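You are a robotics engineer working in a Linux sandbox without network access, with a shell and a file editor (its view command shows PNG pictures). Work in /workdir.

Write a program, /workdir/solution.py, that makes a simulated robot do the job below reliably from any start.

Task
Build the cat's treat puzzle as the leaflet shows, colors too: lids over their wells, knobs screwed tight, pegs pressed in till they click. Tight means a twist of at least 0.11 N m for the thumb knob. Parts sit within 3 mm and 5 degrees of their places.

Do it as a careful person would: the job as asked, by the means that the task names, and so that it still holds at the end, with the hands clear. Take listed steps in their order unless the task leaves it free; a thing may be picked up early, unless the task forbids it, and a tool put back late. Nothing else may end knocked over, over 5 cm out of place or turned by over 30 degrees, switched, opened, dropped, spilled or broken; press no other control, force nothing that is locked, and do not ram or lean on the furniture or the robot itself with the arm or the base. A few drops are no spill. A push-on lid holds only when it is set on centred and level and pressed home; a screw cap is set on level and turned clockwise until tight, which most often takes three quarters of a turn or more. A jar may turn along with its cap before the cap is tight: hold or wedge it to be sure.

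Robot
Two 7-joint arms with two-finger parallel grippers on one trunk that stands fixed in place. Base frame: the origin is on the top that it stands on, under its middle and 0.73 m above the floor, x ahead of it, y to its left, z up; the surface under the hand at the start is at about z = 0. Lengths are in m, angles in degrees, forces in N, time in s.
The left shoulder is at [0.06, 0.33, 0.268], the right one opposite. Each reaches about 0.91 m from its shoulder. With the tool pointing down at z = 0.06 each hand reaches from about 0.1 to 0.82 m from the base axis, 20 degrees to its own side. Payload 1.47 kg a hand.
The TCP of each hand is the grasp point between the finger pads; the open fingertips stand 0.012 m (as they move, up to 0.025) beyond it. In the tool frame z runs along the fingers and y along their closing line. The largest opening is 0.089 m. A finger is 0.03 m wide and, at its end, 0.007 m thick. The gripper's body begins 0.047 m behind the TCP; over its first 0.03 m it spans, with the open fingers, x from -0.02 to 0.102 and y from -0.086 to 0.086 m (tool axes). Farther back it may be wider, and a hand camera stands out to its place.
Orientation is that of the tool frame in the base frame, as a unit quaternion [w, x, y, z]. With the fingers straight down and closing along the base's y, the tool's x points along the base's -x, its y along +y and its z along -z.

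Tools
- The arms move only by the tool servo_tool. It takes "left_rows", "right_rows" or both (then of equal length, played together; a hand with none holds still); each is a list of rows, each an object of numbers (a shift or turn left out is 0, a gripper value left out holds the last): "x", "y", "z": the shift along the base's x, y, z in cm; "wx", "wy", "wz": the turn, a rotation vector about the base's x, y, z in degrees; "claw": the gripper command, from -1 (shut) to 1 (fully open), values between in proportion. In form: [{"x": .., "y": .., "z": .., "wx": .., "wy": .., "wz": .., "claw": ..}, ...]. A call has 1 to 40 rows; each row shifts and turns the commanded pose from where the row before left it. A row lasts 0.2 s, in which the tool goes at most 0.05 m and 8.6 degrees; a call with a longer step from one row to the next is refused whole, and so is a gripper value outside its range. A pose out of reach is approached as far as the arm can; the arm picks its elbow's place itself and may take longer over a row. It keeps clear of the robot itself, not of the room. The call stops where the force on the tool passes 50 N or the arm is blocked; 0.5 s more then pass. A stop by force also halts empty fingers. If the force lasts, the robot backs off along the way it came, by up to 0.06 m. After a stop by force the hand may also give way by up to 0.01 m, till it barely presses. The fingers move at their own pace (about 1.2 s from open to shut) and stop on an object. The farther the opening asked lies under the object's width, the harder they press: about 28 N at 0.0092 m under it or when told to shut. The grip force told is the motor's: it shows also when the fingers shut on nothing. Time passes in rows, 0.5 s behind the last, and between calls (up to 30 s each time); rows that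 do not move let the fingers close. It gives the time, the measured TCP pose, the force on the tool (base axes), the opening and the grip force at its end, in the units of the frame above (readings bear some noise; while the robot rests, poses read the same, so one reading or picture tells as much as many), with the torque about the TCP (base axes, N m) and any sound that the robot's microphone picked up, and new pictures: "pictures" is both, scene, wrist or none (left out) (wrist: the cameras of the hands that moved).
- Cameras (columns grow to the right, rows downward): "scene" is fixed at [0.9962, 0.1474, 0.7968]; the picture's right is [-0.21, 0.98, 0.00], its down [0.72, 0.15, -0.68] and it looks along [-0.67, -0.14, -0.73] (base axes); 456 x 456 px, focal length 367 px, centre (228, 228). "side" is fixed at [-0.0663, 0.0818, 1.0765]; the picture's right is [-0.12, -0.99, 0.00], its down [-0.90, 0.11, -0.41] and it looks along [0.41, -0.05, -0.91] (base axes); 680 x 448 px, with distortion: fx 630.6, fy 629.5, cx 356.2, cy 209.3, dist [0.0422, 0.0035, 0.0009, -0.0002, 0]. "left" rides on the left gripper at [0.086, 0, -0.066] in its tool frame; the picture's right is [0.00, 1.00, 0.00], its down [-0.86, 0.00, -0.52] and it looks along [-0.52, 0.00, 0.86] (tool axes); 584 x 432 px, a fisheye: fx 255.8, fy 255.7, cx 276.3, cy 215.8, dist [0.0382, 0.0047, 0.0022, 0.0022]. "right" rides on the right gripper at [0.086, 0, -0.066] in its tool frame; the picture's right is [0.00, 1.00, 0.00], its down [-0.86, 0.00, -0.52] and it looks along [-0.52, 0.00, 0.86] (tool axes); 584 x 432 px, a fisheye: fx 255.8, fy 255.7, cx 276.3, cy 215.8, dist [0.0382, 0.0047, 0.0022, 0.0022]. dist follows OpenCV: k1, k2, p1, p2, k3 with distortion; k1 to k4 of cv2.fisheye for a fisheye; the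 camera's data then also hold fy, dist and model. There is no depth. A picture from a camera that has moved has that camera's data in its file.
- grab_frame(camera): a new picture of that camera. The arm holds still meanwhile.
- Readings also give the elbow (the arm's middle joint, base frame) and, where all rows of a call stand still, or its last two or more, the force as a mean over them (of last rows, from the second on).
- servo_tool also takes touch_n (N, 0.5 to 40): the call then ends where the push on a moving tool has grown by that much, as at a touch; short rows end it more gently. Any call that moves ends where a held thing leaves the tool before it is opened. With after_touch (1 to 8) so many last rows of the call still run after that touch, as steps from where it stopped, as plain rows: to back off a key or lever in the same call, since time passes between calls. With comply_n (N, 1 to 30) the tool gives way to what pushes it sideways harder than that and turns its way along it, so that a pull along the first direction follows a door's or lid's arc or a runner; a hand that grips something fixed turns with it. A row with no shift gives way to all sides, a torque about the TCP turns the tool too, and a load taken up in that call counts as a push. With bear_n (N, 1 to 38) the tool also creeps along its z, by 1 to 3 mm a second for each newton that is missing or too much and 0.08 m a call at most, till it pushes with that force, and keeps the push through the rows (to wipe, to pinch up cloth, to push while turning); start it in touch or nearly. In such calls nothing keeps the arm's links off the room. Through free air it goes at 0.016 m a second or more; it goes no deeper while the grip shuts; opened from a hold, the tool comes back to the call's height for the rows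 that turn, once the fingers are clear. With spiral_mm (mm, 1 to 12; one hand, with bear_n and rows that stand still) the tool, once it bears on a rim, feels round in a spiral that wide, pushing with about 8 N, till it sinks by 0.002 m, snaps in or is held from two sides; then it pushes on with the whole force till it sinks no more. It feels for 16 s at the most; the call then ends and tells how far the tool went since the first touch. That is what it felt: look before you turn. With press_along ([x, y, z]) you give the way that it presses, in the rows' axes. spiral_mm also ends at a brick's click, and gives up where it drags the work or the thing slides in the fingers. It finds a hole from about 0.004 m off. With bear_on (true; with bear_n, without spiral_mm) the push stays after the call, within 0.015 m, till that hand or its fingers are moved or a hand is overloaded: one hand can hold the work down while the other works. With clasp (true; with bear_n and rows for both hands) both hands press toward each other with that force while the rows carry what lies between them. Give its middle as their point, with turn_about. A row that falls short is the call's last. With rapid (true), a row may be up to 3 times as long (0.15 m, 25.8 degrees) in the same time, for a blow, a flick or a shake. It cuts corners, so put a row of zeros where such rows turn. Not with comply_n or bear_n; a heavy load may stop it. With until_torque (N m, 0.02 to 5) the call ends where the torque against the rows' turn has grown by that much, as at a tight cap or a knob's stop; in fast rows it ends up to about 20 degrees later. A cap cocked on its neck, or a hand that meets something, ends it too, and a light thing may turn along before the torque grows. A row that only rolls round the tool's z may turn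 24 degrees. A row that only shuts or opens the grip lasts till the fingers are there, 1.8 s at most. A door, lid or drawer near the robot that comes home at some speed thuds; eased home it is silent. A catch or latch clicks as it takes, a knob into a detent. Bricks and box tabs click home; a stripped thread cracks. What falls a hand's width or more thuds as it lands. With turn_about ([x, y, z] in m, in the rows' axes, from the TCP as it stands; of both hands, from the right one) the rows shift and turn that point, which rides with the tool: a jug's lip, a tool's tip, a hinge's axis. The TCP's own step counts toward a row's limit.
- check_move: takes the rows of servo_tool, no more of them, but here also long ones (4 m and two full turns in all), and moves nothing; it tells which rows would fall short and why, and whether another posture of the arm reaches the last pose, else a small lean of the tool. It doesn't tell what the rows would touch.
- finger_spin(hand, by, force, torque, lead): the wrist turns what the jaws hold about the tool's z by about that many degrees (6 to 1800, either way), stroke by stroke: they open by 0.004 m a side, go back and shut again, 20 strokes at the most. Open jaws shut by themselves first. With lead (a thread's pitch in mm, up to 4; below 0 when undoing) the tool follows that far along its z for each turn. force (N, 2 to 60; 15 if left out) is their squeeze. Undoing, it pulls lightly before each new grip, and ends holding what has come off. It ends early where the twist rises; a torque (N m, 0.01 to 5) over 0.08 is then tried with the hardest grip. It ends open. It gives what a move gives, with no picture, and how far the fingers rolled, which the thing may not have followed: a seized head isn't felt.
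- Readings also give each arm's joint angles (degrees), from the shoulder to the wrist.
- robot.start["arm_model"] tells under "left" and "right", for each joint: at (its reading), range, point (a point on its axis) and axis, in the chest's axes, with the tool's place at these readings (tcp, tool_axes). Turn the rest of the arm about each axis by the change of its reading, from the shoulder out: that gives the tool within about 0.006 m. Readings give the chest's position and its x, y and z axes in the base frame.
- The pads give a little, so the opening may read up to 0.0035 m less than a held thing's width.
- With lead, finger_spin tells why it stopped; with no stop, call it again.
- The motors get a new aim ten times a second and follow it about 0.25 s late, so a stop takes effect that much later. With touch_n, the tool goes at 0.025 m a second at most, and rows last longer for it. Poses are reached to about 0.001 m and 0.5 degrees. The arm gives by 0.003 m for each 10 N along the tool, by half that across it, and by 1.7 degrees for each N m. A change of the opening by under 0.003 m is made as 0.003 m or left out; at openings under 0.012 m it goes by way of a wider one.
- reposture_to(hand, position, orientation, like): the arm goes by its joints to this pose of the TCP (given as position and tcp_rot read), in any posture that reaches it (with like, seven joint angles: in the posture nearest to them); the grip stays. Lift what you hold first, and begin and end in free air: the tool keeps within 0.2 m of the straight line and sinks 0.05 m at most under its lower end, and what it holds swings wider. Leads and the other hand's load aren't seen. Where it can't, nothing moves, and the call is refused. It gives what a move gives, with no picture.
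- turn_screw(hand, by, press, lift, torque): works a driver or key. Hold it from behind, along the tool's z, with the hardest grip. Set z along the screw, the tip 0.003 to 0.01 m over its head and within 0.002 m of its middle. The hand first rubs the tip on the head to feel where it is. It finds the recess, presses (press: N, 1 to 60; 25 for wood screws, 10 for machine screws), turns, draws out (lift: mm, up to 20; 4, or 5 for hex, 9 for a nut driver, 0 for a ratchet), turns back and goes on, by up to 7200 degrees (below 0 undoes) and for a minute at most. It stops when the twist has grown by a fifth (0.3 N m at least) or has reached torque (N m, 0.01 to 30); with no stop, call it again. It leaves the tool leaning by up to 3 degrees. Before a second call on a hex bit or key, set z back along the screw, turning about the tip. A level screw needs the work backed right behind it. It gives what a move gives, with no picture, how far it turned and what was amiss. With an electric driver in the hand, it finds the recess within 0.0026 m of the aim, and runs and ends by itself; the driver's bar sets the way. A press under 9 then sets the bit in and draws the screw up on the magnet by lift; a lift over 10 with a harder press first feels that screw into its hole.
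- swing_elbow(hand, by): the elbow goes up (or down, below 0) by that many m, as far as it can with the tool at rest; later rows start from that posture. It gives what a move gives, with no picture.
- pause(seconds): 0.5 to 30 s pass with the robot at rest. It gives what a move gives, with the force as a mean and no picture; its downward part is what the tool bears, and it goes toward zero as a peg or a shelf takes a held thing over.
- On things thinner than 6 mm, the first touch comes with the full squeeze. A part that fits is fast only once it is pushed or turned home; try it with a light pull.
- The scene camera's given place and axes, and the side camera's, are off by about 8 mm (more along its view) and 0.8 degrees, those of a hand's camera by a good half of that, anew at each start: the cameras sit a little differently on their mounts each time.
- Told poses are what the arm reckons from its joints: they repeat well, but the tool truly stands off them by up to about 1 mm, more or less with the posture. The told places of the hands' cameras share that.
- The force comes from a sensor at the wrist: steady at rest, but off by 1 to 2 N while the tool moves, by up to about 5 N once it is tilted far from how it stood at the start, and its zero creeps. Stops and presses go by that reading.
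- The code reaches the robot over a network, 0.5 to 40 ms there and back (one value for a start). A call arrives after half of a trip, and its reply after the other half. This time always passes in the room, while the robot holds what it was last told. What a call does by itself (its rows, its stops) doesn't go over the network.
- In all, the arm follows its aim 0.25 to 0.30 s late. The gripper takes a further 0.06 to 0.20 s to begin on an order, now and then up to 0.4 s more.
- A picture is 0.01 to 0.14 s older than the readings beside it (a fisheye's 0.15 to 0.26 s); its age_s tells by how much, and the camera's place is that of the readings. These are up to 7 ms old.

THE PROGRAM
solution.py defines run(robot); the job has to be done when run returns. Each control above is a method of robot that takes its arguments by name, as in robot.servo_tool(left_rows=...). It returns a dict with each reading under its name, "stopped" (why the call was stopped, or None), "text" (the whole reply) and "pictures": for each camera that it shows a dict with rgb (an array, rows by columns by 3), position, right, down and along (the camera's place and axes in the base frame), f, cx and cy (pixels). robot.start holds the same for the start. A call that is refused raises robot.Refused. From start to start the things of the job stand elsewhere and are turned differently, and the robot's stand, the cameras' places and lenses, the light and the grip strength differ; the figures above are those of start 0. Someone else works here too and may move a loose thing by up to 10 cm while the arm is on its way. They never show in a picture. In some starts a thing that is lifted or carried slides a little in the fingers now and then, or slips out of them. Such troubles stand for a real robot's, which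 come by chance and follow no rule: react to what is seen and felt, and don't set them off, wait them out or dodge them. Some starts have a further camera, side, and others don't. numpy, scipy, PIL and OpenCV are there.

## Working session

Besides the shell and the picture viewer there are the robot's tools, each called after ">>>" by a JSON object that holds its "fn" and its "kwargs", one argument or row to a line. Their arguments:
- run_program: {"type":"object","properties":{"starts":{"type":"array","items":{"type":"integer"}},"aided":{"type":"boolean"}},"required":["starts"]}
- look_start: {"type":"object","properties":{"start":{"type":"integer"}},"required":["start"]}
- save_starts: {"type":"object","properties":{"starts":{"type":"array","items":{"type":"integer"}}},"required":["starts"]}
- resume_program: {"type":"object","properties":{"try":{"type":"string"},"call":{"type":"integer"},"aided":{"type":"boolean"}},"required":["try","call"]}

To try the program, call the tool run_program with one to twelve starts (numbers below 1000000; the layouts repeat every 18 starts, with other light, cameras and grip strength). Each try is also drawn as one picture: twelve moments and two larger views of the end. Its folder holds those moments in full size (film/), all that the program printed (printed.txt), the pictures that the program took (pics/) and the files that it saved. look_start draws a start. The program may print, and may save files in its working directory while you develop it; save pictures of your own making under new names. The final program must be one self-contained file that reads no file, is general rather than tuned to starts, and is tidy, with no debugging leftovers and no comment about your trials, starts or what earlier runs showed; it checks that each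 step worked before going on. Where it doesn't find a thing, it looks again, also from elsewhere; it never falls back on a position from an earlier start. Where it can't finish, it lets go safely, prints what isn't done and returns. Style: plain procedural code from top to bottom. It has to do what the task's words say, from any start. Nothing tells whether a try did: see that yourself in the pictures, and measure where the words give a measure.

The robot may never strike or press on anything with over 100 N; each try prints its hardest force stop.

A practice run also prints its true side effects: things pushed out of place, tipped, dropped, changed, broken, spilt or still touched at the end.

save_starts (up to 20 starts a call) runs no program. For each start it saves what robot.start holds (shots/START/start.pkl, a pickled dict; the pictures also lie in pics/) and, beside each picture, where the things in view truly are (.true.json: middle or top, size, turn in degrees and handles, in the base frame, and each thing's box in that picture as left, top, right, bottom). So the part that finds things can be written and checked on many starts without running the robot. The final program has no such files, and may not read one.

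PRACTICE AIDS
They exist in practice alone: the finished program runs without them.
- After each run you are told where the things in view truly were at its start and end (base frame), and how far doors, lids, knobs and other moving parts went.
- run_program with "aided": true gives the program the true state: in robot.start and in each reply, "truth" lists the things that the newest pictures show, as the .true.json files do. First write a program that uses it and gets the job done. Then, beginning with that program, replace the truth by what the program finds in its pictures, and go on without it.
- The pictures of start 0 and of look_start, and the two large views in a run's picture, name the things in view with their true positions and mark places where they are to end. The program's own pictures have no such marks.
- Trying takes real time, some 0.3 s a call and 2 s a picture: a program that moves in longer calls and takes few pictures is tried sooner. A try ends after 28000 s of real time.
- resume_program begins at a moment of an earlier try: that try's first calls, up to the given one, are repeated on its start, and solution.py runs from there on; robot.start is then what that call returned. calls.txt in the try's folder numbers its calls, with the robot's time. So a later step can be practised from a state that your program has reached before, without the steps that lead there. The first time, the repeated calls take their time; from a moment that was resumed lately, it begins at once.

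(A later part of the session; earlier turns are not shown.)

```bash
cd /workdir/w; cat src/70_build.py
```

```text
# ---------------------------------------------------------------- building in

def set_base(pose):
    state["base"] = pose
    for part in state["parts"]:
        if "seat" in part:
            part["pose"] = chained(pose, part["seat"])


def measure_base(views):
    """Measures the base anew where enough of it shows; tells whether it is where it should be."""
    rims, usable = rims_of(BASE), [open_pixels(view, parts=state["parts"]) for view in views]
    stiffness = np.array([300, 300, 2e3, 3e3, 3e3, 60])
    pose, edges = fit_rims(views, state["base"], rims, usable, (6, 4, 3, 2), stiffness)
    shown = sum((sampled(mask, pixels_of(view, placed(pose, rims[0]))) > 0.99).sum()
                for view, mask in zip(views, usable))
    matched = sum(len(found[0]) for found in edges)
    agreed = matched >= max(LEAST_EDGES, 0.3 * shown) and np.linalg.norm(pose[0] - state["base"][0]) < 0.006
    if agreed:
        set_base(pose)
    return agreed or shown < 3 * LEAST_EDGES


def find_base_again(hand):
    """Looks for the base from high up, after it has been moved."""
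    position, yaw = state["base"][0], heading(state["base"][1][:, 0])
    view = look_at(hand, position, 0.3, pitches=(-20,))
    if view is not None:
        before = state["base"]
        set_base(match_plate(view, BASE, position, 0.12, yaw + np.arange(-30, 31, 2), [position[2]])[0])
        if not measure_base([view]):
            set_base(before)


def seat_pose(hand, seat):
    """The tool's pose that puts the held part in the seat."""
    return chained(chained(state["base"], seat), inverse(state["held"][hand]["grip"]))


def line_up(hand, step):
    """Brings the part just over its seat, by the camera; gives the seat with the part's turn in it, or None."""
    part, tried = follow(hand), []
    for _ in range(5):
        seats = [seat for seat in seatings(hand, part, step, part["width"] + 0.008)
                 if all(turn_apart(seat, other) > 40 for other in tried)]
        if not seats:
            return None
        over = (step["engage"] + HOVER) * UP
        seat = next((seat for seat in seats if near(hand, shifted(seat_pose(hand, seat), over), 0.03, 6)), seats[0])
        hover = shifted(seat_pose(hand, seat), over)
        if near(hand, hover, 0.015, 6):
            settle(hand, hover)
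        arrived = near(hand, hover) or travel(hand, hover)
        if not holding(hand):
            return None
        view = shoot(hand)
        if not (arrived and measure_grip(hand, view)):
            tried.append(seat)
        elif not measure_base([view]):
            find_base_again(hand)
        elif near(hand, shifted(seat_pose(hand, seat), over), 0.004, 4):
            settle(hand, shifted(seat_pose(hand, seat), (step["engage"] + 0.003) * UP))
            return seat
        if not holding(hand):
            return None
    return None


def height_over(hand, goal):
    return tool_pose(hand)[0][2] - goal[0][2]


def lower_in(hand, seat, step):
    """Lowers the part by touch, feeling round for the way in where it meets a rim; tells whether it is in."""
    goal, halfway = seat_pose(hand, seat), (step["stop"] + step["engage"]) / 2
    move(hand, shifted(tool_pose(hand), -(height_over(hand, goal) + 0.004) * UP), step=0.003, touch_n=TOUCH)
    if holding(hand) and height_over(hand, goal) > step["stop"] + 0.0015:
        push(hand, SEATING_FORCE)
    if holding(hand) and halfway < height_over(hand, goal) < step["engage"] + 0.01:
        play(hand, [{}] * 5, bear_n=SEATING_FORCE, press_along=[0, 0, -1], spiral_mm=4)
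    return holding(hand) and height_over(hand, goal) < halfway + 0.001


def screw_tight(hand):
    """Turns the held knob till it is tight; tells whether it ran down its whole thread first. If not, undoes it."""
    thread, rolled = 360 * (THREAD_START - KNOB_SEAT) / KNOB_LEAD, 0.0
    while rolled < 1.5 * thread:
        reply = command("finger_spin", hand=hand, by=900, lead=1000 * KNOB_LEAD, torque=KNOB_TORQUE)
        rolled += max(reply["fingers rolled"], 100)
        if reply["stopped"]:
            if "torque" in reply["stopped"] and rolled > 0.7 * thread:
                return True
            break
    for _ in range(2 + int(rolled / 900)):
        if command("finger_spin", hand=hand, by=-900, lead=-1000 * KNOB_LEAD, force=40)["stopped"]:
            break
    set_opening(hand, 0)
    return False


def press_home(hand, part):
    """Presses on the head of a peg in its hole with the shut fingertips; tells whether it has clicked."""
    rotation = pointing(heading(-tool_pose(hand)[1][:, 0]))
    for _ in range(3):
        if "snap" in state["heard"]:
            break
        home = (placed(part["pose"], (0, 0, KINDS[part["kind"]]["height"])) + fingertip(0) * UP, rotation)
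        set_opening(hand, 0)
        settle(hand, shifted(home, (TENON + 0.002) * UP))
        touched = move(hand, shifted(home, -0.003 * UP), step=0.003, touch_n=TOUCH)
        height = height_over(hand, home)
        if touched and height < CLICK_TRAVEL + 0.003:
            push(hand, CLICK_FORCE)
        move(hand, shifted(home, 0.04 * UP), step=0.01)
        set_opening(hand, part["width"] + 0.03)
        measure_base([shoot(hand)])
        if not touched or not 0.001 < height < CLICK_TRAVEL + 0.003:
            return "snap" in state["heard"] or bool(touched) and height < 0.001 and sits_right(hand, part)
    return "snap" in state["heard"]


def sits_right(hand, part):
    """Looks at the part from two sides; tells whether it is in its seat."""
    views = [shoot(hand)]
    for _ in range(2):
        view = look_at(hand, middle_of(part), 0.15 + KINDS[part["kind"]]["height"] / 2, ignored=[part],
                       apart_from=tool_pose(hand))
        views += [] if view is None else [view]
        measure_base(views)
        level, free = fitted(part, views, slack=LEVEL_SLACK), best_fit(part, views)
        yaw = turn_between(part["pose"][1], level["pose"][1])[2] * (len(KINDS[part["kind"]]["turns"]) < 3)
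        if level["score"] > max(0.8 * LEAST_SCORE, free["score"] - 0.12) and apart(level, part) < 0.003 and abs(yaw) < 4:
            return True
    return False


def set_in(hand, step):
    """Builds the held part in; tells whether it is in its seat, and fast where it should be."""
    part = state["held"][hand]
    for _ in range(3):
        seat = line_up(hand, step)
        if seat is None:
            return False
        state["heard"] = ""
        inside = lower_in(hand, seat, step) and (part["kind"] != "knob" or screw_tight(hand))
        if inside or not holding(hand) or not lift(hand, step["engage"] + HOVER - height_over(hand, seat_pose(hand, seat))):
            break
    else:
        return False
    if not holding(hand):
        return False
    let_go(hand)
    part.update(seat=seat, pose=chained(state["base"], seat))
    check = press_home if "peg" in part["kind"] else sits_right
    if (inside or part["kind"] != "knob") and check(hand, part):
        return True
    del part["seat"]
    doubt(part)
    return False


# ---------------------------------------------------------------- the job

def all_known():
    return all(missing(kind, colour) <= 0 for kind in KINDS for colour in KINDS[kind]["colours"])


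def search():
    """Looks for missing parts, beginning where one was lost, and keeps high till they are found."""
    for hand in HANDS:
        move(hand, shifted(tool_pose(hand), UP * max(0.0, 0.17 - tool_pose(hand)[0][2])), step=0.02)
    last = state["base"][0] if state["lost at"] is None else np.r_[state["lost at"][:2], floor_under(state["lost at"])]
    state.update({"surveyed": False, "lost at": None})
    spots = [placed(state["board"], (x, y, 0)) for x in (-0.11, 0.11) for y in np.arange(-0.4, 0.41, 0.2)]
    for spot in [last] + sorted(spots, key=lambda spot: np.linalg.norm(spot - last)):
        hand = "left" if spot[1] > 0 else "right"
        park(OTHER[hand])
        views = [look_at(hand, spot, 0.24, pitches=(-25, -10))]
        views.append(look_at(hand, spot, 0.24, pitches=(-25, -10), apart_from=tool_pose(hand)))
        take_stock([view for view in views if view is not None], fallen=True)
        if all_known():
            break
    state["surveyed"] = True


def choice_for(part, step):
    """The part with the hand and the grasp for it, or None."""
    sideways = placed(inverse(state["board"]), middle_of(part))[1]
    for hand in sorted(HANDS, key=lambda hand: -SIDE[hand] * sideways):
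        grasp = best_grasp(hand, part, step)
        if grasp is not None:
            return part, hand, grasp
    return None


def parts_for(step):
    return [part for part in loose_parts(step["kind"], step["colour"]) if not part.get("doubted")]


def easiest(step):
    """The part to take for this step, with the hand and the grasp, or None. One on the base goes first."""
    choices = [choice_for(part, step) for part in parts_for(step)]
    return min((choice for choice in choices if choice is not None), default=None,
               key=lambda choice: choice[2]["cost"] - 1000 * floor_under(middle_of(choice[0])))


def take_and_set(part, hand, grasp, step):
    """Takes the part, passes it on if it lay on its side, and builds it in; tells whether it is in."""
    park(OTHER[hand])
    grasp = pick(hand, part, step, grasp)
    if grasp is not None and grasp["use"] == "pass":
        return hand_over(hand) and set_in(OTHER[hand], step)
    return grasp is not None and grasp["use"] == "build" and set_in(hand, step)


def build(step):
    """Does one step of the leaflet, and puts down what a hand still holds after a try; tells whether it is done."""
    for _ in range(ATTEMPTS):
        with contextlib.suppress(*state["faults"]):
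            if state["lost at"] is not None or not parts_for(step):
                search()
            choice = easiest(step)
            if choice is None:
                return False
            if take_and_set(*choice, step):
                return True
        for hand in HANDS:
            with contextlib.suppress(*state["faults"]):
                if holding(hand):
                    put_down(hand, step)
    return False


def prepare():
    """Finds the base, the parts and the plan, looking again from elsewhere if need be; gives the steps or None."""
    views = [as_view(hand, state["robot"].start["pictures"][hand]) for hand in HANDS]
    for pitch in (-15, -30, 5, -15):
        with contextlib.suppress(*state["faults"]):
            if find_base(views) and survey():
                plan = read_leaflet("right") or read_leaflet("left")
                if plan is not None:
                    return steps_for(*plan)
        state.update({"parts": [], "surveyed": False})
        for hand in HANDS:
            go(hand, (state["shoulder"][hand] * [1, 0.5, 0] + [0.3, 0, 0.32], pointing(30 * SIDE[hand], pitch)))
        views = [shoot(hand) for hand in HANDS]
    return None


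def run(robot):
    begin(robot)
    steps = prepare()
    if steps is None:
        print("Nothing is done: the puzzle base, its board or the leaflet could not be made out.")
        return
    if not all_known():
        search()
    for step in 2 * steps:
        if not step["done"] and all(earlier["done"] for earlier in step["after"]):
            step["done"] = build(step)
    for hand in HANDS:
        park(hand)
    for step in steps:
        if not step["done"]:
            print(f"Not done: the {step['colour']} {step['kind']} at {step['seat'][0][:2]} on the base.")
```

```bash
cd /workdir/w; cat src/60_grasp.py src/50_leaflet.py
```

```text
# ---------------------------------------------------------------- choosing a grasp
# A grasp is the tool's pose in the part's frame. It serves to "build" the part in, to "pass" it to
# the other hand, to "tip" it by a quarter turn, or only to "move" it to where a better one is possible.
# Its "down" is the direction in the tool frame that is to be vertical when the part is put down.

def grasp_at(rotation, tip, width, use, cost, down=-UP):
    return {"pose": (tip - rotation[:, 2] * fingertip(width), rotation), "width": width, "use": use, "cost": cost,
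            "down": rotation.T @ down}


def grasps_from_above(shape):
    for yaws, tip, width, cost in shape["holds"]:
        leans = [(pitch, 0) for pitch in (20, -20, 35, -35, -45)] + [(0, 0.011), (0, -0.011)] * (tip[0] >= 0)
        for yaw in yaws:
            for higher in (0.0, 0.002, 0.004):
                yield grasp_at(pointing(yaw), tip + higher * UP, width, "build", cost + 100 * higher)
            yield grasp_at(pointing(yaw), np.r_[tip[:2], shape["height"] - 0.007], width, "move", cost + 2)
            for pitch, aside in leans:
                rotation = pointing(yaw, pitch)
                higher = PAD_HALF * abs(np.sin(np.radians(pitch)))
                yield grasp_at(rotation, tip + higher * UP + aside * rotation[:, 0], width, "move",
                               cost + 1.5 + abs(pitch) / 100)


def slanting_grasps(shape, way):
    """Tool orientations and fingertip places, leaning this way, that are off the floor both with the part
    standing and with it lying on that side."""
    for pitch in (30, -60):
        rotation = pointing(heading(way * pitch), pitch)
        sine, cosine = np.abs(rotation[2, [0, 2]])
        reach = min(shape["width"] / 2 - PAD_HALF * cosine - 0.001, 0.007)
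        yield rotation, (PAD_HALF * sine + 0.001) * UP + reach * way


def grasps_on_head(shape):
    for way in ring(1.0, count=24):
        for rotation, tip in slanting_grasps(shape, way):
            yield grasp_at(ON_HEAD @ rotation, ON_HEAD @ tip + shape["height"] * UP, shape["width"], "tip", 1,
                           ON_HEAD @ way)
        yield grasp_at(ON_HEAD @ pointing(heading(way)), 0.007 * UP, shape["width"], "move", 2, UP)


def pad_cover(shape, rotation, tip):
    """How much of the length of a lying part's body the pads cover."""
    heights = np.vstack([points for _, points in shape["body"]])[:, 2]
    local = (np.arange(heights.min(), heights.max() - 0.003, 0.001)[:, None] * UP - tip) @ rotation
    return 0.001 * ((np.abs(local[:, 0]) < PAD_HALF) & (local[:, 2] < -0.002)).sum()


def grasps_when_lying(shape, down):
    """Grasps across the part and from end to end; down is the vertical in the part's frame."""
    length, width = shape["height"], shape["width"]
    is_round = shape["solids"][0][2]
    yaw = heading(down) if is_round else 90 * np.round(heading(down) / 90)
    down = turn(0, 0, yaw)[:, 0]
    for roll, end in itertools.product((0, 15, -15, 30, -30) if is_round else (0,), (1, -1)):
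        inward = turn(0, 0, roll) @ down
        across = np.array([-end * UP, np.cross(inward, -end * UP), inward]).T
        lengthwise = np.array([np.cross(end * UP, inward), end * UP, inward]).T
        if end > 0 and not shape["waists"]:
            for rotation, tip in slanting_grasps(shape, inward):
                yield grasp_at(rotation, tip, width, "tip", abs(roll) / 60)
        for reach in (0.007, 0.005, 0.003):
            cost = abs(roll) / 60 + 80 * (0.007 - reach)
            for k, waist in enumerate(shape["waists"]):
                yield grasp_at(across, waist * UP + reach * inward, width, "pass", cost + 0.1 * k + 0.1 * (end < 0), down)
            for share, pitch in itertools.product((0.05, 0.2, 0.4, 0.65, 0.85, 1.0), (0, 20, -20, 35, -35)):
                rotation, tip = across @ turn(0, pitch, 0), share * length * UP + (reach - abs(pitch) / 4000) * inward
                if pad_cover(shape, rotation, tip) > 0.007:
                    yield grasp_at(rotation, tip, width, "move", cost + 1.5 + abs(share - 0.5) + abs(pitch) / 200, down)
            for aside in (0, 0.006, -0.006, 0.011, -0.011) if length < 0.07 else ():
                tip = length / 2 * UP + reach * inward + aside * lengthwise[:, 0]
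                yield grasp_at(lengthwise, tip, length, "move", cost + 1.5 + 20 * abs(aside), down)


def grasps_of(part):
    shape, down = KINDS[part["kind"]], -part["pose"][1][2]
    grasps = (grasps_from_above(shape) if down[2] < -0.7 else grasps_on_head(shape) if down[2] > 0.7
              else grasps_when_lying(shape, down))
    return sorted(grasps, key=lambda grasp: grasp["cost"])


def room_to_grasp(tool, width, gap, floors, bodies):
    """The least room that the hand has on its way in and while its fingers shut."""
    opened = placed(tool, hand_points(min(width + 2 * gap, FULL_OPENING)))
    shut = placed(tool, hand_points(width))
    room = min(clearance(shut, floors, 0.01) + FLOOR_CREDIT, clearance(shut, bodies, 0.01))
    for back in (0.0, 0.02, 0.04, STAND_OFF):
        if room > 0:
            points = opened - back * tool[1][:, 2]
            room = min(room, clearance(points, floors, 0.01) + FLOOR_CREDIT, clearance(points, bodies, 0.01))
    return room


def best_grasp(hand, part, step, like=None, within=180):
    """The best grasp that is clear and in reach, with its opening and its whole cost, or None.

    It is turned like the given pose of the tool if possible, and within so many degrees in any case.
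    """
    floors, bodies = ground(), surroundings(hand, part)[3:]
    own = solids_of(part)
    best = None
    for grasp in grasps_of(part):
        if best is not None and grasp["cost"] > best["cost"]:
            break
        tool = chained(part["pose"], grasp["pose"])
        if tool[1][2, 2] > (-0.45 if grasp["use"] == "tip" else -0.7) or like is not None and turn_apart(tool, like) > within:
            continue
        for gap in (0.006, 0.003):
            opening = min(grasp["width"] + 2 * gap, FULL_OPENING)
            room = room_to_grasp(tool, grasp["width"], gap, floors, bodies)
            if clearance(placed(tool, hand_points(opening)), own, 0.002) < 0.002:
                continue
            cost = grasp["cost"] + 200 * max(0.0, 0.006 - room) + 80 * (0.006 - gap)
            cost += sum(close_to(tool, failed, 0.006, 20) for failed in state["failed grasps"])
            if room < LEAST_ROOM or best is not None and cost > best["cost"]:
                continue
            posture = min(posture_room(hand, tool), posture_room(hand, backed(tool, STAND_OFF)))
            cost += effort(hand, tool) / 600 if like is None else turn_apart(tool, like) / 300
            cost += 0.03 * max(0.0, 15 - posture)
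            if posture < 4 or best is not None and cost > best["cost"]:
                continue
            if grasp["use"] == "build" and len(KINDS[part["kind"]]["turns"]) < 3:
                if not seatings(hand, dict(part, grip=inverse(grasp["pose"])), step, opening):
                    continue
            best = dict(grasp, opening=opening, cost=cost, room=room)
    return best


def seatings(hand, part, step, opening):
    """The turns of the part in its seat at which the hand is clear and in reach, the best first."""
    bodies = surroundings(hand, part)[3:]
    options = []
    for yaw in KINDS[part["kind"]]["turns"]:
        seat = chained(step["seat"], (np.zeros(3), turn(0, 0, yaw)))
        tool = chained(chained(state["base"], seat), inverse(part["grip"]))
        room = clearance(placed(tool, hand_points(min(opening, FULL_OPENING))), bodies, 0.012)
        posture = posture_room(hand, tool)
        if room > 0.003 and posture > 6:
            options.append((effort(hand, tool) / 300 + 100 * (0.012 - room) + 0.02 * max(0.0, 30 - posture), seat))
    return [seat for _, seat in sorted(options, key=lambda option: option[0])]


# ---------------------------------------------------------------- picking up and putting down

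def follow(hand):
    """Keeps the held part's pose up with its hand's."""
    part = state["held"][hand]
    part["pose"] = chained(tool_pose(hand), part["grip"])
    return part


def holding(hand):
    """Whether the hand still holds its part. One that has slipped out counts as missing, last seen there."""
    if hand in state["held"] and opening_of(hand) < follow(hand)["width"] - 0.006:
        part = state["held"].pop(hand)
        state["lost at"] = middle_of(part)
        forget(part)
    return hand in state["held"]


def let_go(hand, gap=0.004):
    """Opens the fingers and draws the hand back."""
    part = follow(hand)
    del state["held"][hand]
    set_opening(hand, part["width"] + 2 * gap)
    move(hand, backed(tool_pose(hand), STAND_OFF), step=0.015)


def lift(hand, height):
    """Lifts the held part; tells whether it came. Off the base it is eased out gently, lest that come along."""
    if floor_under(middle_of(follow(hand))) < state["base"][0][2] - 0.005:
        return not move(hand, shifted(tool_pose(hand), height * UP), step=0.008)
    top = tool_pose(hand)[0][2] + height
    for force in (TOUCH, TOUCH, 2 * TOUCH):
        play(hand, [{}] * 4, comply_n=2)
        if not move(hand, shifted(tool_pose(hand), (top - tool_pose(hand)[0][2]) * UP), step=0.004, touch_n=force):
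            return True
    return False


def close_on(hand, part, grasp):
    """Goes in along the fingers, by touch, and shuts them; tells whether the part is between them."""
    tool = chained(part["pose"], grasp["pose"])
    away = (tool[0] - tool_pose(hand)[0]) @ tool[1][:, 2]
    settle(hand, backed(tool, away))
    if move(hand, tool, step=0.005, touch_n=TOUCH):
        move(hand, backed(tool_pose(hand), 0.001))
    if near(hand, tool, 0.0045, 3):
        set_opening(hand, 0)
        if -0.005 < opening_of(hand) - grasp["width"] < 0.004:
            part.update(grip=chained(inverse(tool_pose(hand)), part["pose"]), width=grasp["width"],
                        down=grasp["down"])
            part["grip"][0][1] = inverse(grasp["pose"])[0][1]
            state["held"][hand] = part
            return True
        set_opening(hand, grasp["opening"])
    move(hand, backed(tool_pose(hand), STAND_OFF), step=0.015)
    return False


def confirmed(part, views):
    """Measures the part anew; tells whether it and its neighbours are where they were."""
    fit = best_fit(part, views)
    middle = middle_of(fit)
    level = resting(part["kind"], levelled(part["kind"], fit["pose"][1]), np.r_[middle[:2], floor_under(middle)])
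    level = fitted(dict(part, pose=level), views, slack=LEVEL_SLACK)
    if level["score"] > fit["score"] - (0.06 if len(leans_at(middle)) == 1 else 0.01):
        fit = level
    if convincing(fit):
        part.update(pose=fit["pose"], score=fit["score"])
    else:
        doubt(part)
    notice(views[-1], but=part)
    return state["lost at"] is None


def pick(hand, part, step, grasp):
    """Measures the part from two sides and takes it; gives the grasp that holds it, or None."""
    tool = backed(chained(part["pose"], grasp["pose"]), STAND_OFF)
    first = look_at(hand, middle_of(part), 0.15 + KINDS[part["kind"]]["height"] / 2, ignored=[part], apart_from=tool)
    if first is None or not confirmed(part, [first]):
        return None
    grasp = best_grasp(hand, part, step, like=tool)
    if grasp is None:
        return None
    tool = backed(chained(part["pose"], grasp["pose"]), STAND_OFF)
    if not travel(hand, tool, grasp["opening"]) or not confirmed(part, [first, shoot(hand)]):
        return None
    grasp = best_grasp(hand, part, step, like=tool, within=32)
    if grasp is None:
        return None
    if abs(grasp["opening"] - opening_of(hand)) > 0.002:
        set_opening(hand, grasp["opening"])
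    tool = chained(part["pose"], grasp["pose"])
    if close_on(hand, part, grasp) and not lift(hand, 0.025) and holding(hand):
        let_go(hand)
    if holding(hand):
        return grasp
    state["failed grasps"].append(tool)
    return None


def free_places(hand):
    """Poses at which the held part rests on a free stretch of the mat, well within reach, the best first."""
    part, tool = follow(hand), tool_pose(hand)
    rotation = levelled(part["kind"], turn_onto(tool[1] @ part["down"], -UP) @ part["pose"][1])
    points, bodies = hand_points(min(part["width"] + 0.008, FULL_OPENING)), surroundings(hand)[2:]
    places = []
    for x, y in itertools.product(np.arange(-0.10, 0.05, 0.02), np.arange(-0.34, 0.35, 0.02)):
        spot = placed(state["board"], (x, y, 0))
        if all(np.linalg.norm((spot - shoulder)[:2]) > SHOULDER_ROOM for shoulder in state["shoulder"].values()):
            for yaw in range(-180, 180, 45):
                pose = resting(part["kind"], turn(0, 0, yaw) @ rotation, spot)
                free = clearance(placed(pose, KINDS[part["kind"]]["outline"]), bodies, 0.03)
                if free > 0.015:
                    places.append((np.linalg.norm(spot - middle_of(part)) + abs(yaw) / 900 - 10 * free, pose))
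    for _, pose in sorted(places, key=lambda place: place[0]):
        tool = chained(pose, inverse(part["grip"]))
        if clearance(placed(tool, points), bodies, 0.01) >= 0.01 and posture_room(hand, tool) > 10:
            yield pose


def handy_places(hand, step):
    """Poses of the hand at which to put its part down, those first from which it can well be taken again."""
    part, spare = follow(hand), []
    for pose in itertools.islice(free_places(hand), 40):
        grasp = best_grasp(hand, dict(part, pose=pose), step)
        if grasp is not None and grasp["use"] != "move":
            yield chained(pose, inverse(part["grip"]))
        else:
            spare.append(chained(pose, inverse(part["grip"])))
    yield from spare


def put_down(hand, step):
    """Sets the held part on a free stretch of the mat, by touch, or failing that on what is under it."""
    for tool in [*itertools.islice(handy_places(hand, step), 6), None]:
        arrived = tool is None or travel(hand, shifted(tool, 0.015 * UP))
        if holding(hand) and arrived:
            depth = placed(follow(hand)["pose"], KINDS[follow(hand)["kind"]]["outline"])[:, 2].min() + 0.01
            touched = move(hand, shifted(tool_pose(hand), -depth * UP), step=0.004, touch_n=TOUCH)
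            if holding(hand) and (touched or tool is None):
                let_go(hand)
        if not holding(hand):
            return


# ---------------------------------------------------------------- from hand to hand

def measure_grip(hand, view):
    """Measures how the part sits between the fingers, slid or swung; tells whether the picture shows it there."""
    part, tool = follow(hand), tool_pose(hand)
    yaw_slack = 10 if part["kind"] in ("lid", "drum") else 0.3
    fit, swung = (fitted_across(part, view, tool[1], (0.003, 0.001, 0.3, swing, yaw_slack)) for swing in (0.3, 10))
    afresh = [fitted(dict(part, pose=shifted(part["pose"], tool[1] @ (x, 0, z))), [view], (8, 4, 3, 2),
                     (0.01, 0.001, 0.01, 0.3, 10, yaw_slack), (tool[1], tool[1]))
              for x, z in itertools.product((0, -0.008, 0.008), (0, -0.007, 0.007, -0.014, 0.014))]
    far = max(afresh, key=score_of)
    if far["score"] > max(LEAST_SCORE, afresh[0]["score"] + 0.07, swung["score"] + 0.07):
        fit = far
        part["pose"] = far["pose"]
    elif swung["score"] > max(LEAST_SCORE, fit["score"] + 0.06) and 3 < turn_apart(fit["pose"], swung["pose"]) < 15:
        part["pose"] = swung["pose"]
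    elif fit["score"] > LEAST_SCORE:
        moved, sight = middle_of(fit) - middle_of(part), middle_of(fit) - view["pose"][0]
        slide = moved - sight * (moved @ tool[1][:, 0]) / (sight @ tool[1][:, 0])
        part["pose"] = shifted(fit["pose"], slide - moved if slide[2] < -0.002 else -moved / 2)
    part["grip"] = chained(inverse(tool), part["pose"])
    return max(fit["score"], swung["score"]) > 0.6 * LEAST_SCORE


def taking_grasp(part):
    """The grasp from above, with the camera on the side away from the hand that holds the part."""
    yaws, tip, width, _ = KINDS[part["kind"]]["holds"][0]
    away = part["grip"][1][2]
    yaw = heading(-away) if len(yaws) > 4 else min(yaws, key=lambda yaw: -pointing(yaw)[:, 0] @ away)
    return dict(grasp_at(pointing(yaw), np.array(tip), width, "build", 0), opening=width + 0.014)


def meetings(giver, grasp):
    """Poses of the giving hand at which both hands meet in a V, low over the mat, the best first."""
    taker, part = OTHER[giver], follow(giver)
    holds = {giver: inverse(part["grip"]), taker: grasp["pose"]}
    first, second = (holds[hand][1][:, 2] for hand in (giver, taker))
    up, over = -unit(first + second), unit(first - second)
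    bodies = ground() + obstacles()
    for z, y, x, (yaw, lean) in itertools.product(np.arange(0.07, 0.21, 0.02), (0.28, 0.32, 0.24), (0.02, -0.02),
                                                  ((-15, 10), (-25, 0), (0, 20))):
        toward = turn(0, 0, yaw * SIDE[taker]) @ state["board"][1][:, 1] * SIDE[taker]
        hinge = np.cross(toward, UP)
        rotation = turn(lean * hinge) @ np.array([hinge, toward, UP]).T @ np.array([np.cross(over, up), over, up])
        pose = (placed(state["board"], (x, SIDE[giver] * y, z)) - rotation @ KINDS[part["kind"]]["middle"], rotation)
        tools = [(hand, backed(chained(pose, holds[hand]), back)) for hand in HANDS for back in (0, STAND_OFF)]
        if (all(clearance(placed(tool, hand_points(grasp["opening"])), bodies, 0.015) >= 0.015 for _, tool in tools)
                and all(posture_room(hand, tool) > 12 for hand, tool in tools)):
            yield chained(pose, holds[giver])


def hand_over(giver):
    """Passes the held part to the other hand, head first; tells whether that one has it."""
    taker, part = OTHER[giver], state["held"][giver]
    for tool in itertools.islice(meetings(giver, taking_grasp(part)), 3):
        arrived = travel(giver, tool)
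        if not holding(giver):
            break
        if not (arrived and measure_grip(giver, shoot(giver))):
            continue
        grasp = taking_grasp(part)
        if travel(taker, backed(chained(part["pose"], grasp["pose"]), STAND_OFF), grasp["opening"]):
            view, grip = shoot(taker), part["grip"]
            fit, backward = (fitted_across(turned(part, way), view, tool_pose(taker)[1]) for way in (UPRIGHT, ON_HEAD))
            if not holding(giver):
                break
            if backward["evidence"] > fit["evidence"] + 4:
                part["grip"] = chained(inverse(tool_pose(giver)), turned(part, ON_HEAD)["pose"])
                break
            part["pose"] = fit["pose"]
            if fit["score"] > LEAST_SCORE and close_on(taker, part, grasp):
                del state["held"][giver]
                set_opening(giver, part["width"] + 0.016)
                move(giver, backed(tool_pose(giver), STAND_OFF), step=0.015)
                park(giver)
                return holding(taker)
            part["grip"] = grip
        park(taker)
        if not holding(giver):
            break
    park(taker)
    return False


# ---------------------------------------------------------------- the leaflet

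def plan_colours(view, leaflet):
    """Red and blue against green at each cup well and peg hole of the leaflet's plan, or None."""
    cell = 0.0005
    heights, sideways = np.meshgrid(np.arange(-0.02, 0.15, cell), np.arange(-0.22, 0.02, cell), indexing="ij")
    pixels = pixels_of(view, placed(leaflet, np.stack([0 * heights, sideways, heights], -1)))
    flat = np.log(cv2.GaussianBlur(sampled(view["rgb"], pixels), (0, 0), 1.5) + 5)
    half = np.round(BASE[0] * PLAN_SCALE / cell).astype(int)
    pattern = np.pad(np.ones(2 * half, np.float32), 8)
    matches = cv2.matchTemplate(np.abs(flat[..., 0] - flat[..., 2]).clip(0, 0.6), pattern, cv2.TM_CCOEFF_NORMED)
    if matches.max() < 0.6:
        return None
    middle = np.array(np.unravel_index(matches.argmax(), matches.shape)) + half + 8
    spots = np.round(middle + np.array(CUP_WELLS + PEG_HOLES) * PLAN_SCALE / cell).astype(int)
    shades = flat[spots[:, 0], spots[:, 1]]
    return shades[:, [0, 2]] - shades[:, [1]]


def read_leaflet(hand):
    """The colour for each cup well and the kind for each peg hole, or None."""
    park(OTHER[hand])
    leaflet = chained(state["board"], (LEAFLET_FOOT, turn(0, LEAFLET_LEAN, 0)))
    poses = [pose for distance in (0.20, 0.24, 0.28)
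             for pose in viewpoints(hand, placed(leaflet, PLAN_MIDDLE), distance, pitches=(0, 15))
             if pose[1] @ CAMERA_AXIS @ leaflet[1][:, 0] > 0.6]
    for pose in poses[:6]:
        colours = plan_colours(shoot(hand), leaflet) if travel(hand, pose) else None
        if colours is not None:
            cups, pegs = colours[:3], colours[3:, 0]
            order = np.argsort(pegs)
            blue, red, yellow = np.argmin(cups[:, 0]), np.argmax(cups[:, 0]), np.argmin(cups[:, 1])
            if len({blue, red, yellow}) == 3 and pegs[order[2]] - pegs[order[1]] > 0.2:
                return ([{blue: "blue", red: "red", yellow: "yellow"}[k] for k in range(3)],
                        ["tall peg" if k in order[:2] else "short peg" for k in range(4)])
    return None


def step_for(kind, xy, z, engage, stop=0.0, colour=None, after=()):
    """A step: the part, its seat on the base, how far over the seat it begins to engage and stops sliding freely,
    and the steps that it rests on."""
    return {"kind": kind, "colour": colour or KINDS[kind]["colours"][0], "seat": (np.array([*xy, z]), turn(0, 0, 90)),
            "engage": engage, "stop": stop, "after": after, "done": False}


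def steps_for(cup_colours, peg_kinds):
    """The leaflet's steps in their order."""
    lids = [step_for("lid", xy, 0, STUD_HEIGHT) for xy in LID_WELLS]
    knobs = [step_for("knob", xy, KNOB_SEAT, STUD_HEIGHT - KNOB_SEAT, THREAD_START - KNOB_SEAT, after=[lid])
             for xy, lid in zip(STUDS, lids)]
    cups = [step_for("cup", xy, -WELL_DEPTH, WELL_DEPTH, colour=colour) for xy, colour in zip(CUP_WELLS, cup_colours)]
    pegs = [step_for(kind, xy, -TENON, TENON, CLICK_TRAVEL) for kind in ("short peg", "tall peg")
            for xy, wanted in zip(PEG_HOLES, peg_kinds) if wanted == kind]
    posts = [step_for("post", xy, -WELL_DEPTH, WELL_DEPTH) for xy in SOCKETS]
    drum = step_for("drum", np.mean(SOCKETS, axis=0), FORK_FLOOR - WELL_DEPTH + AXLE_RADIUS - AXLE_HEIGHT,
                    FORK_DEPTH + COLLAR_RADIUS - AXLE_RADIUS, after=posts)
    return lids + knobs + cups + pegs + posts + [drum]
```

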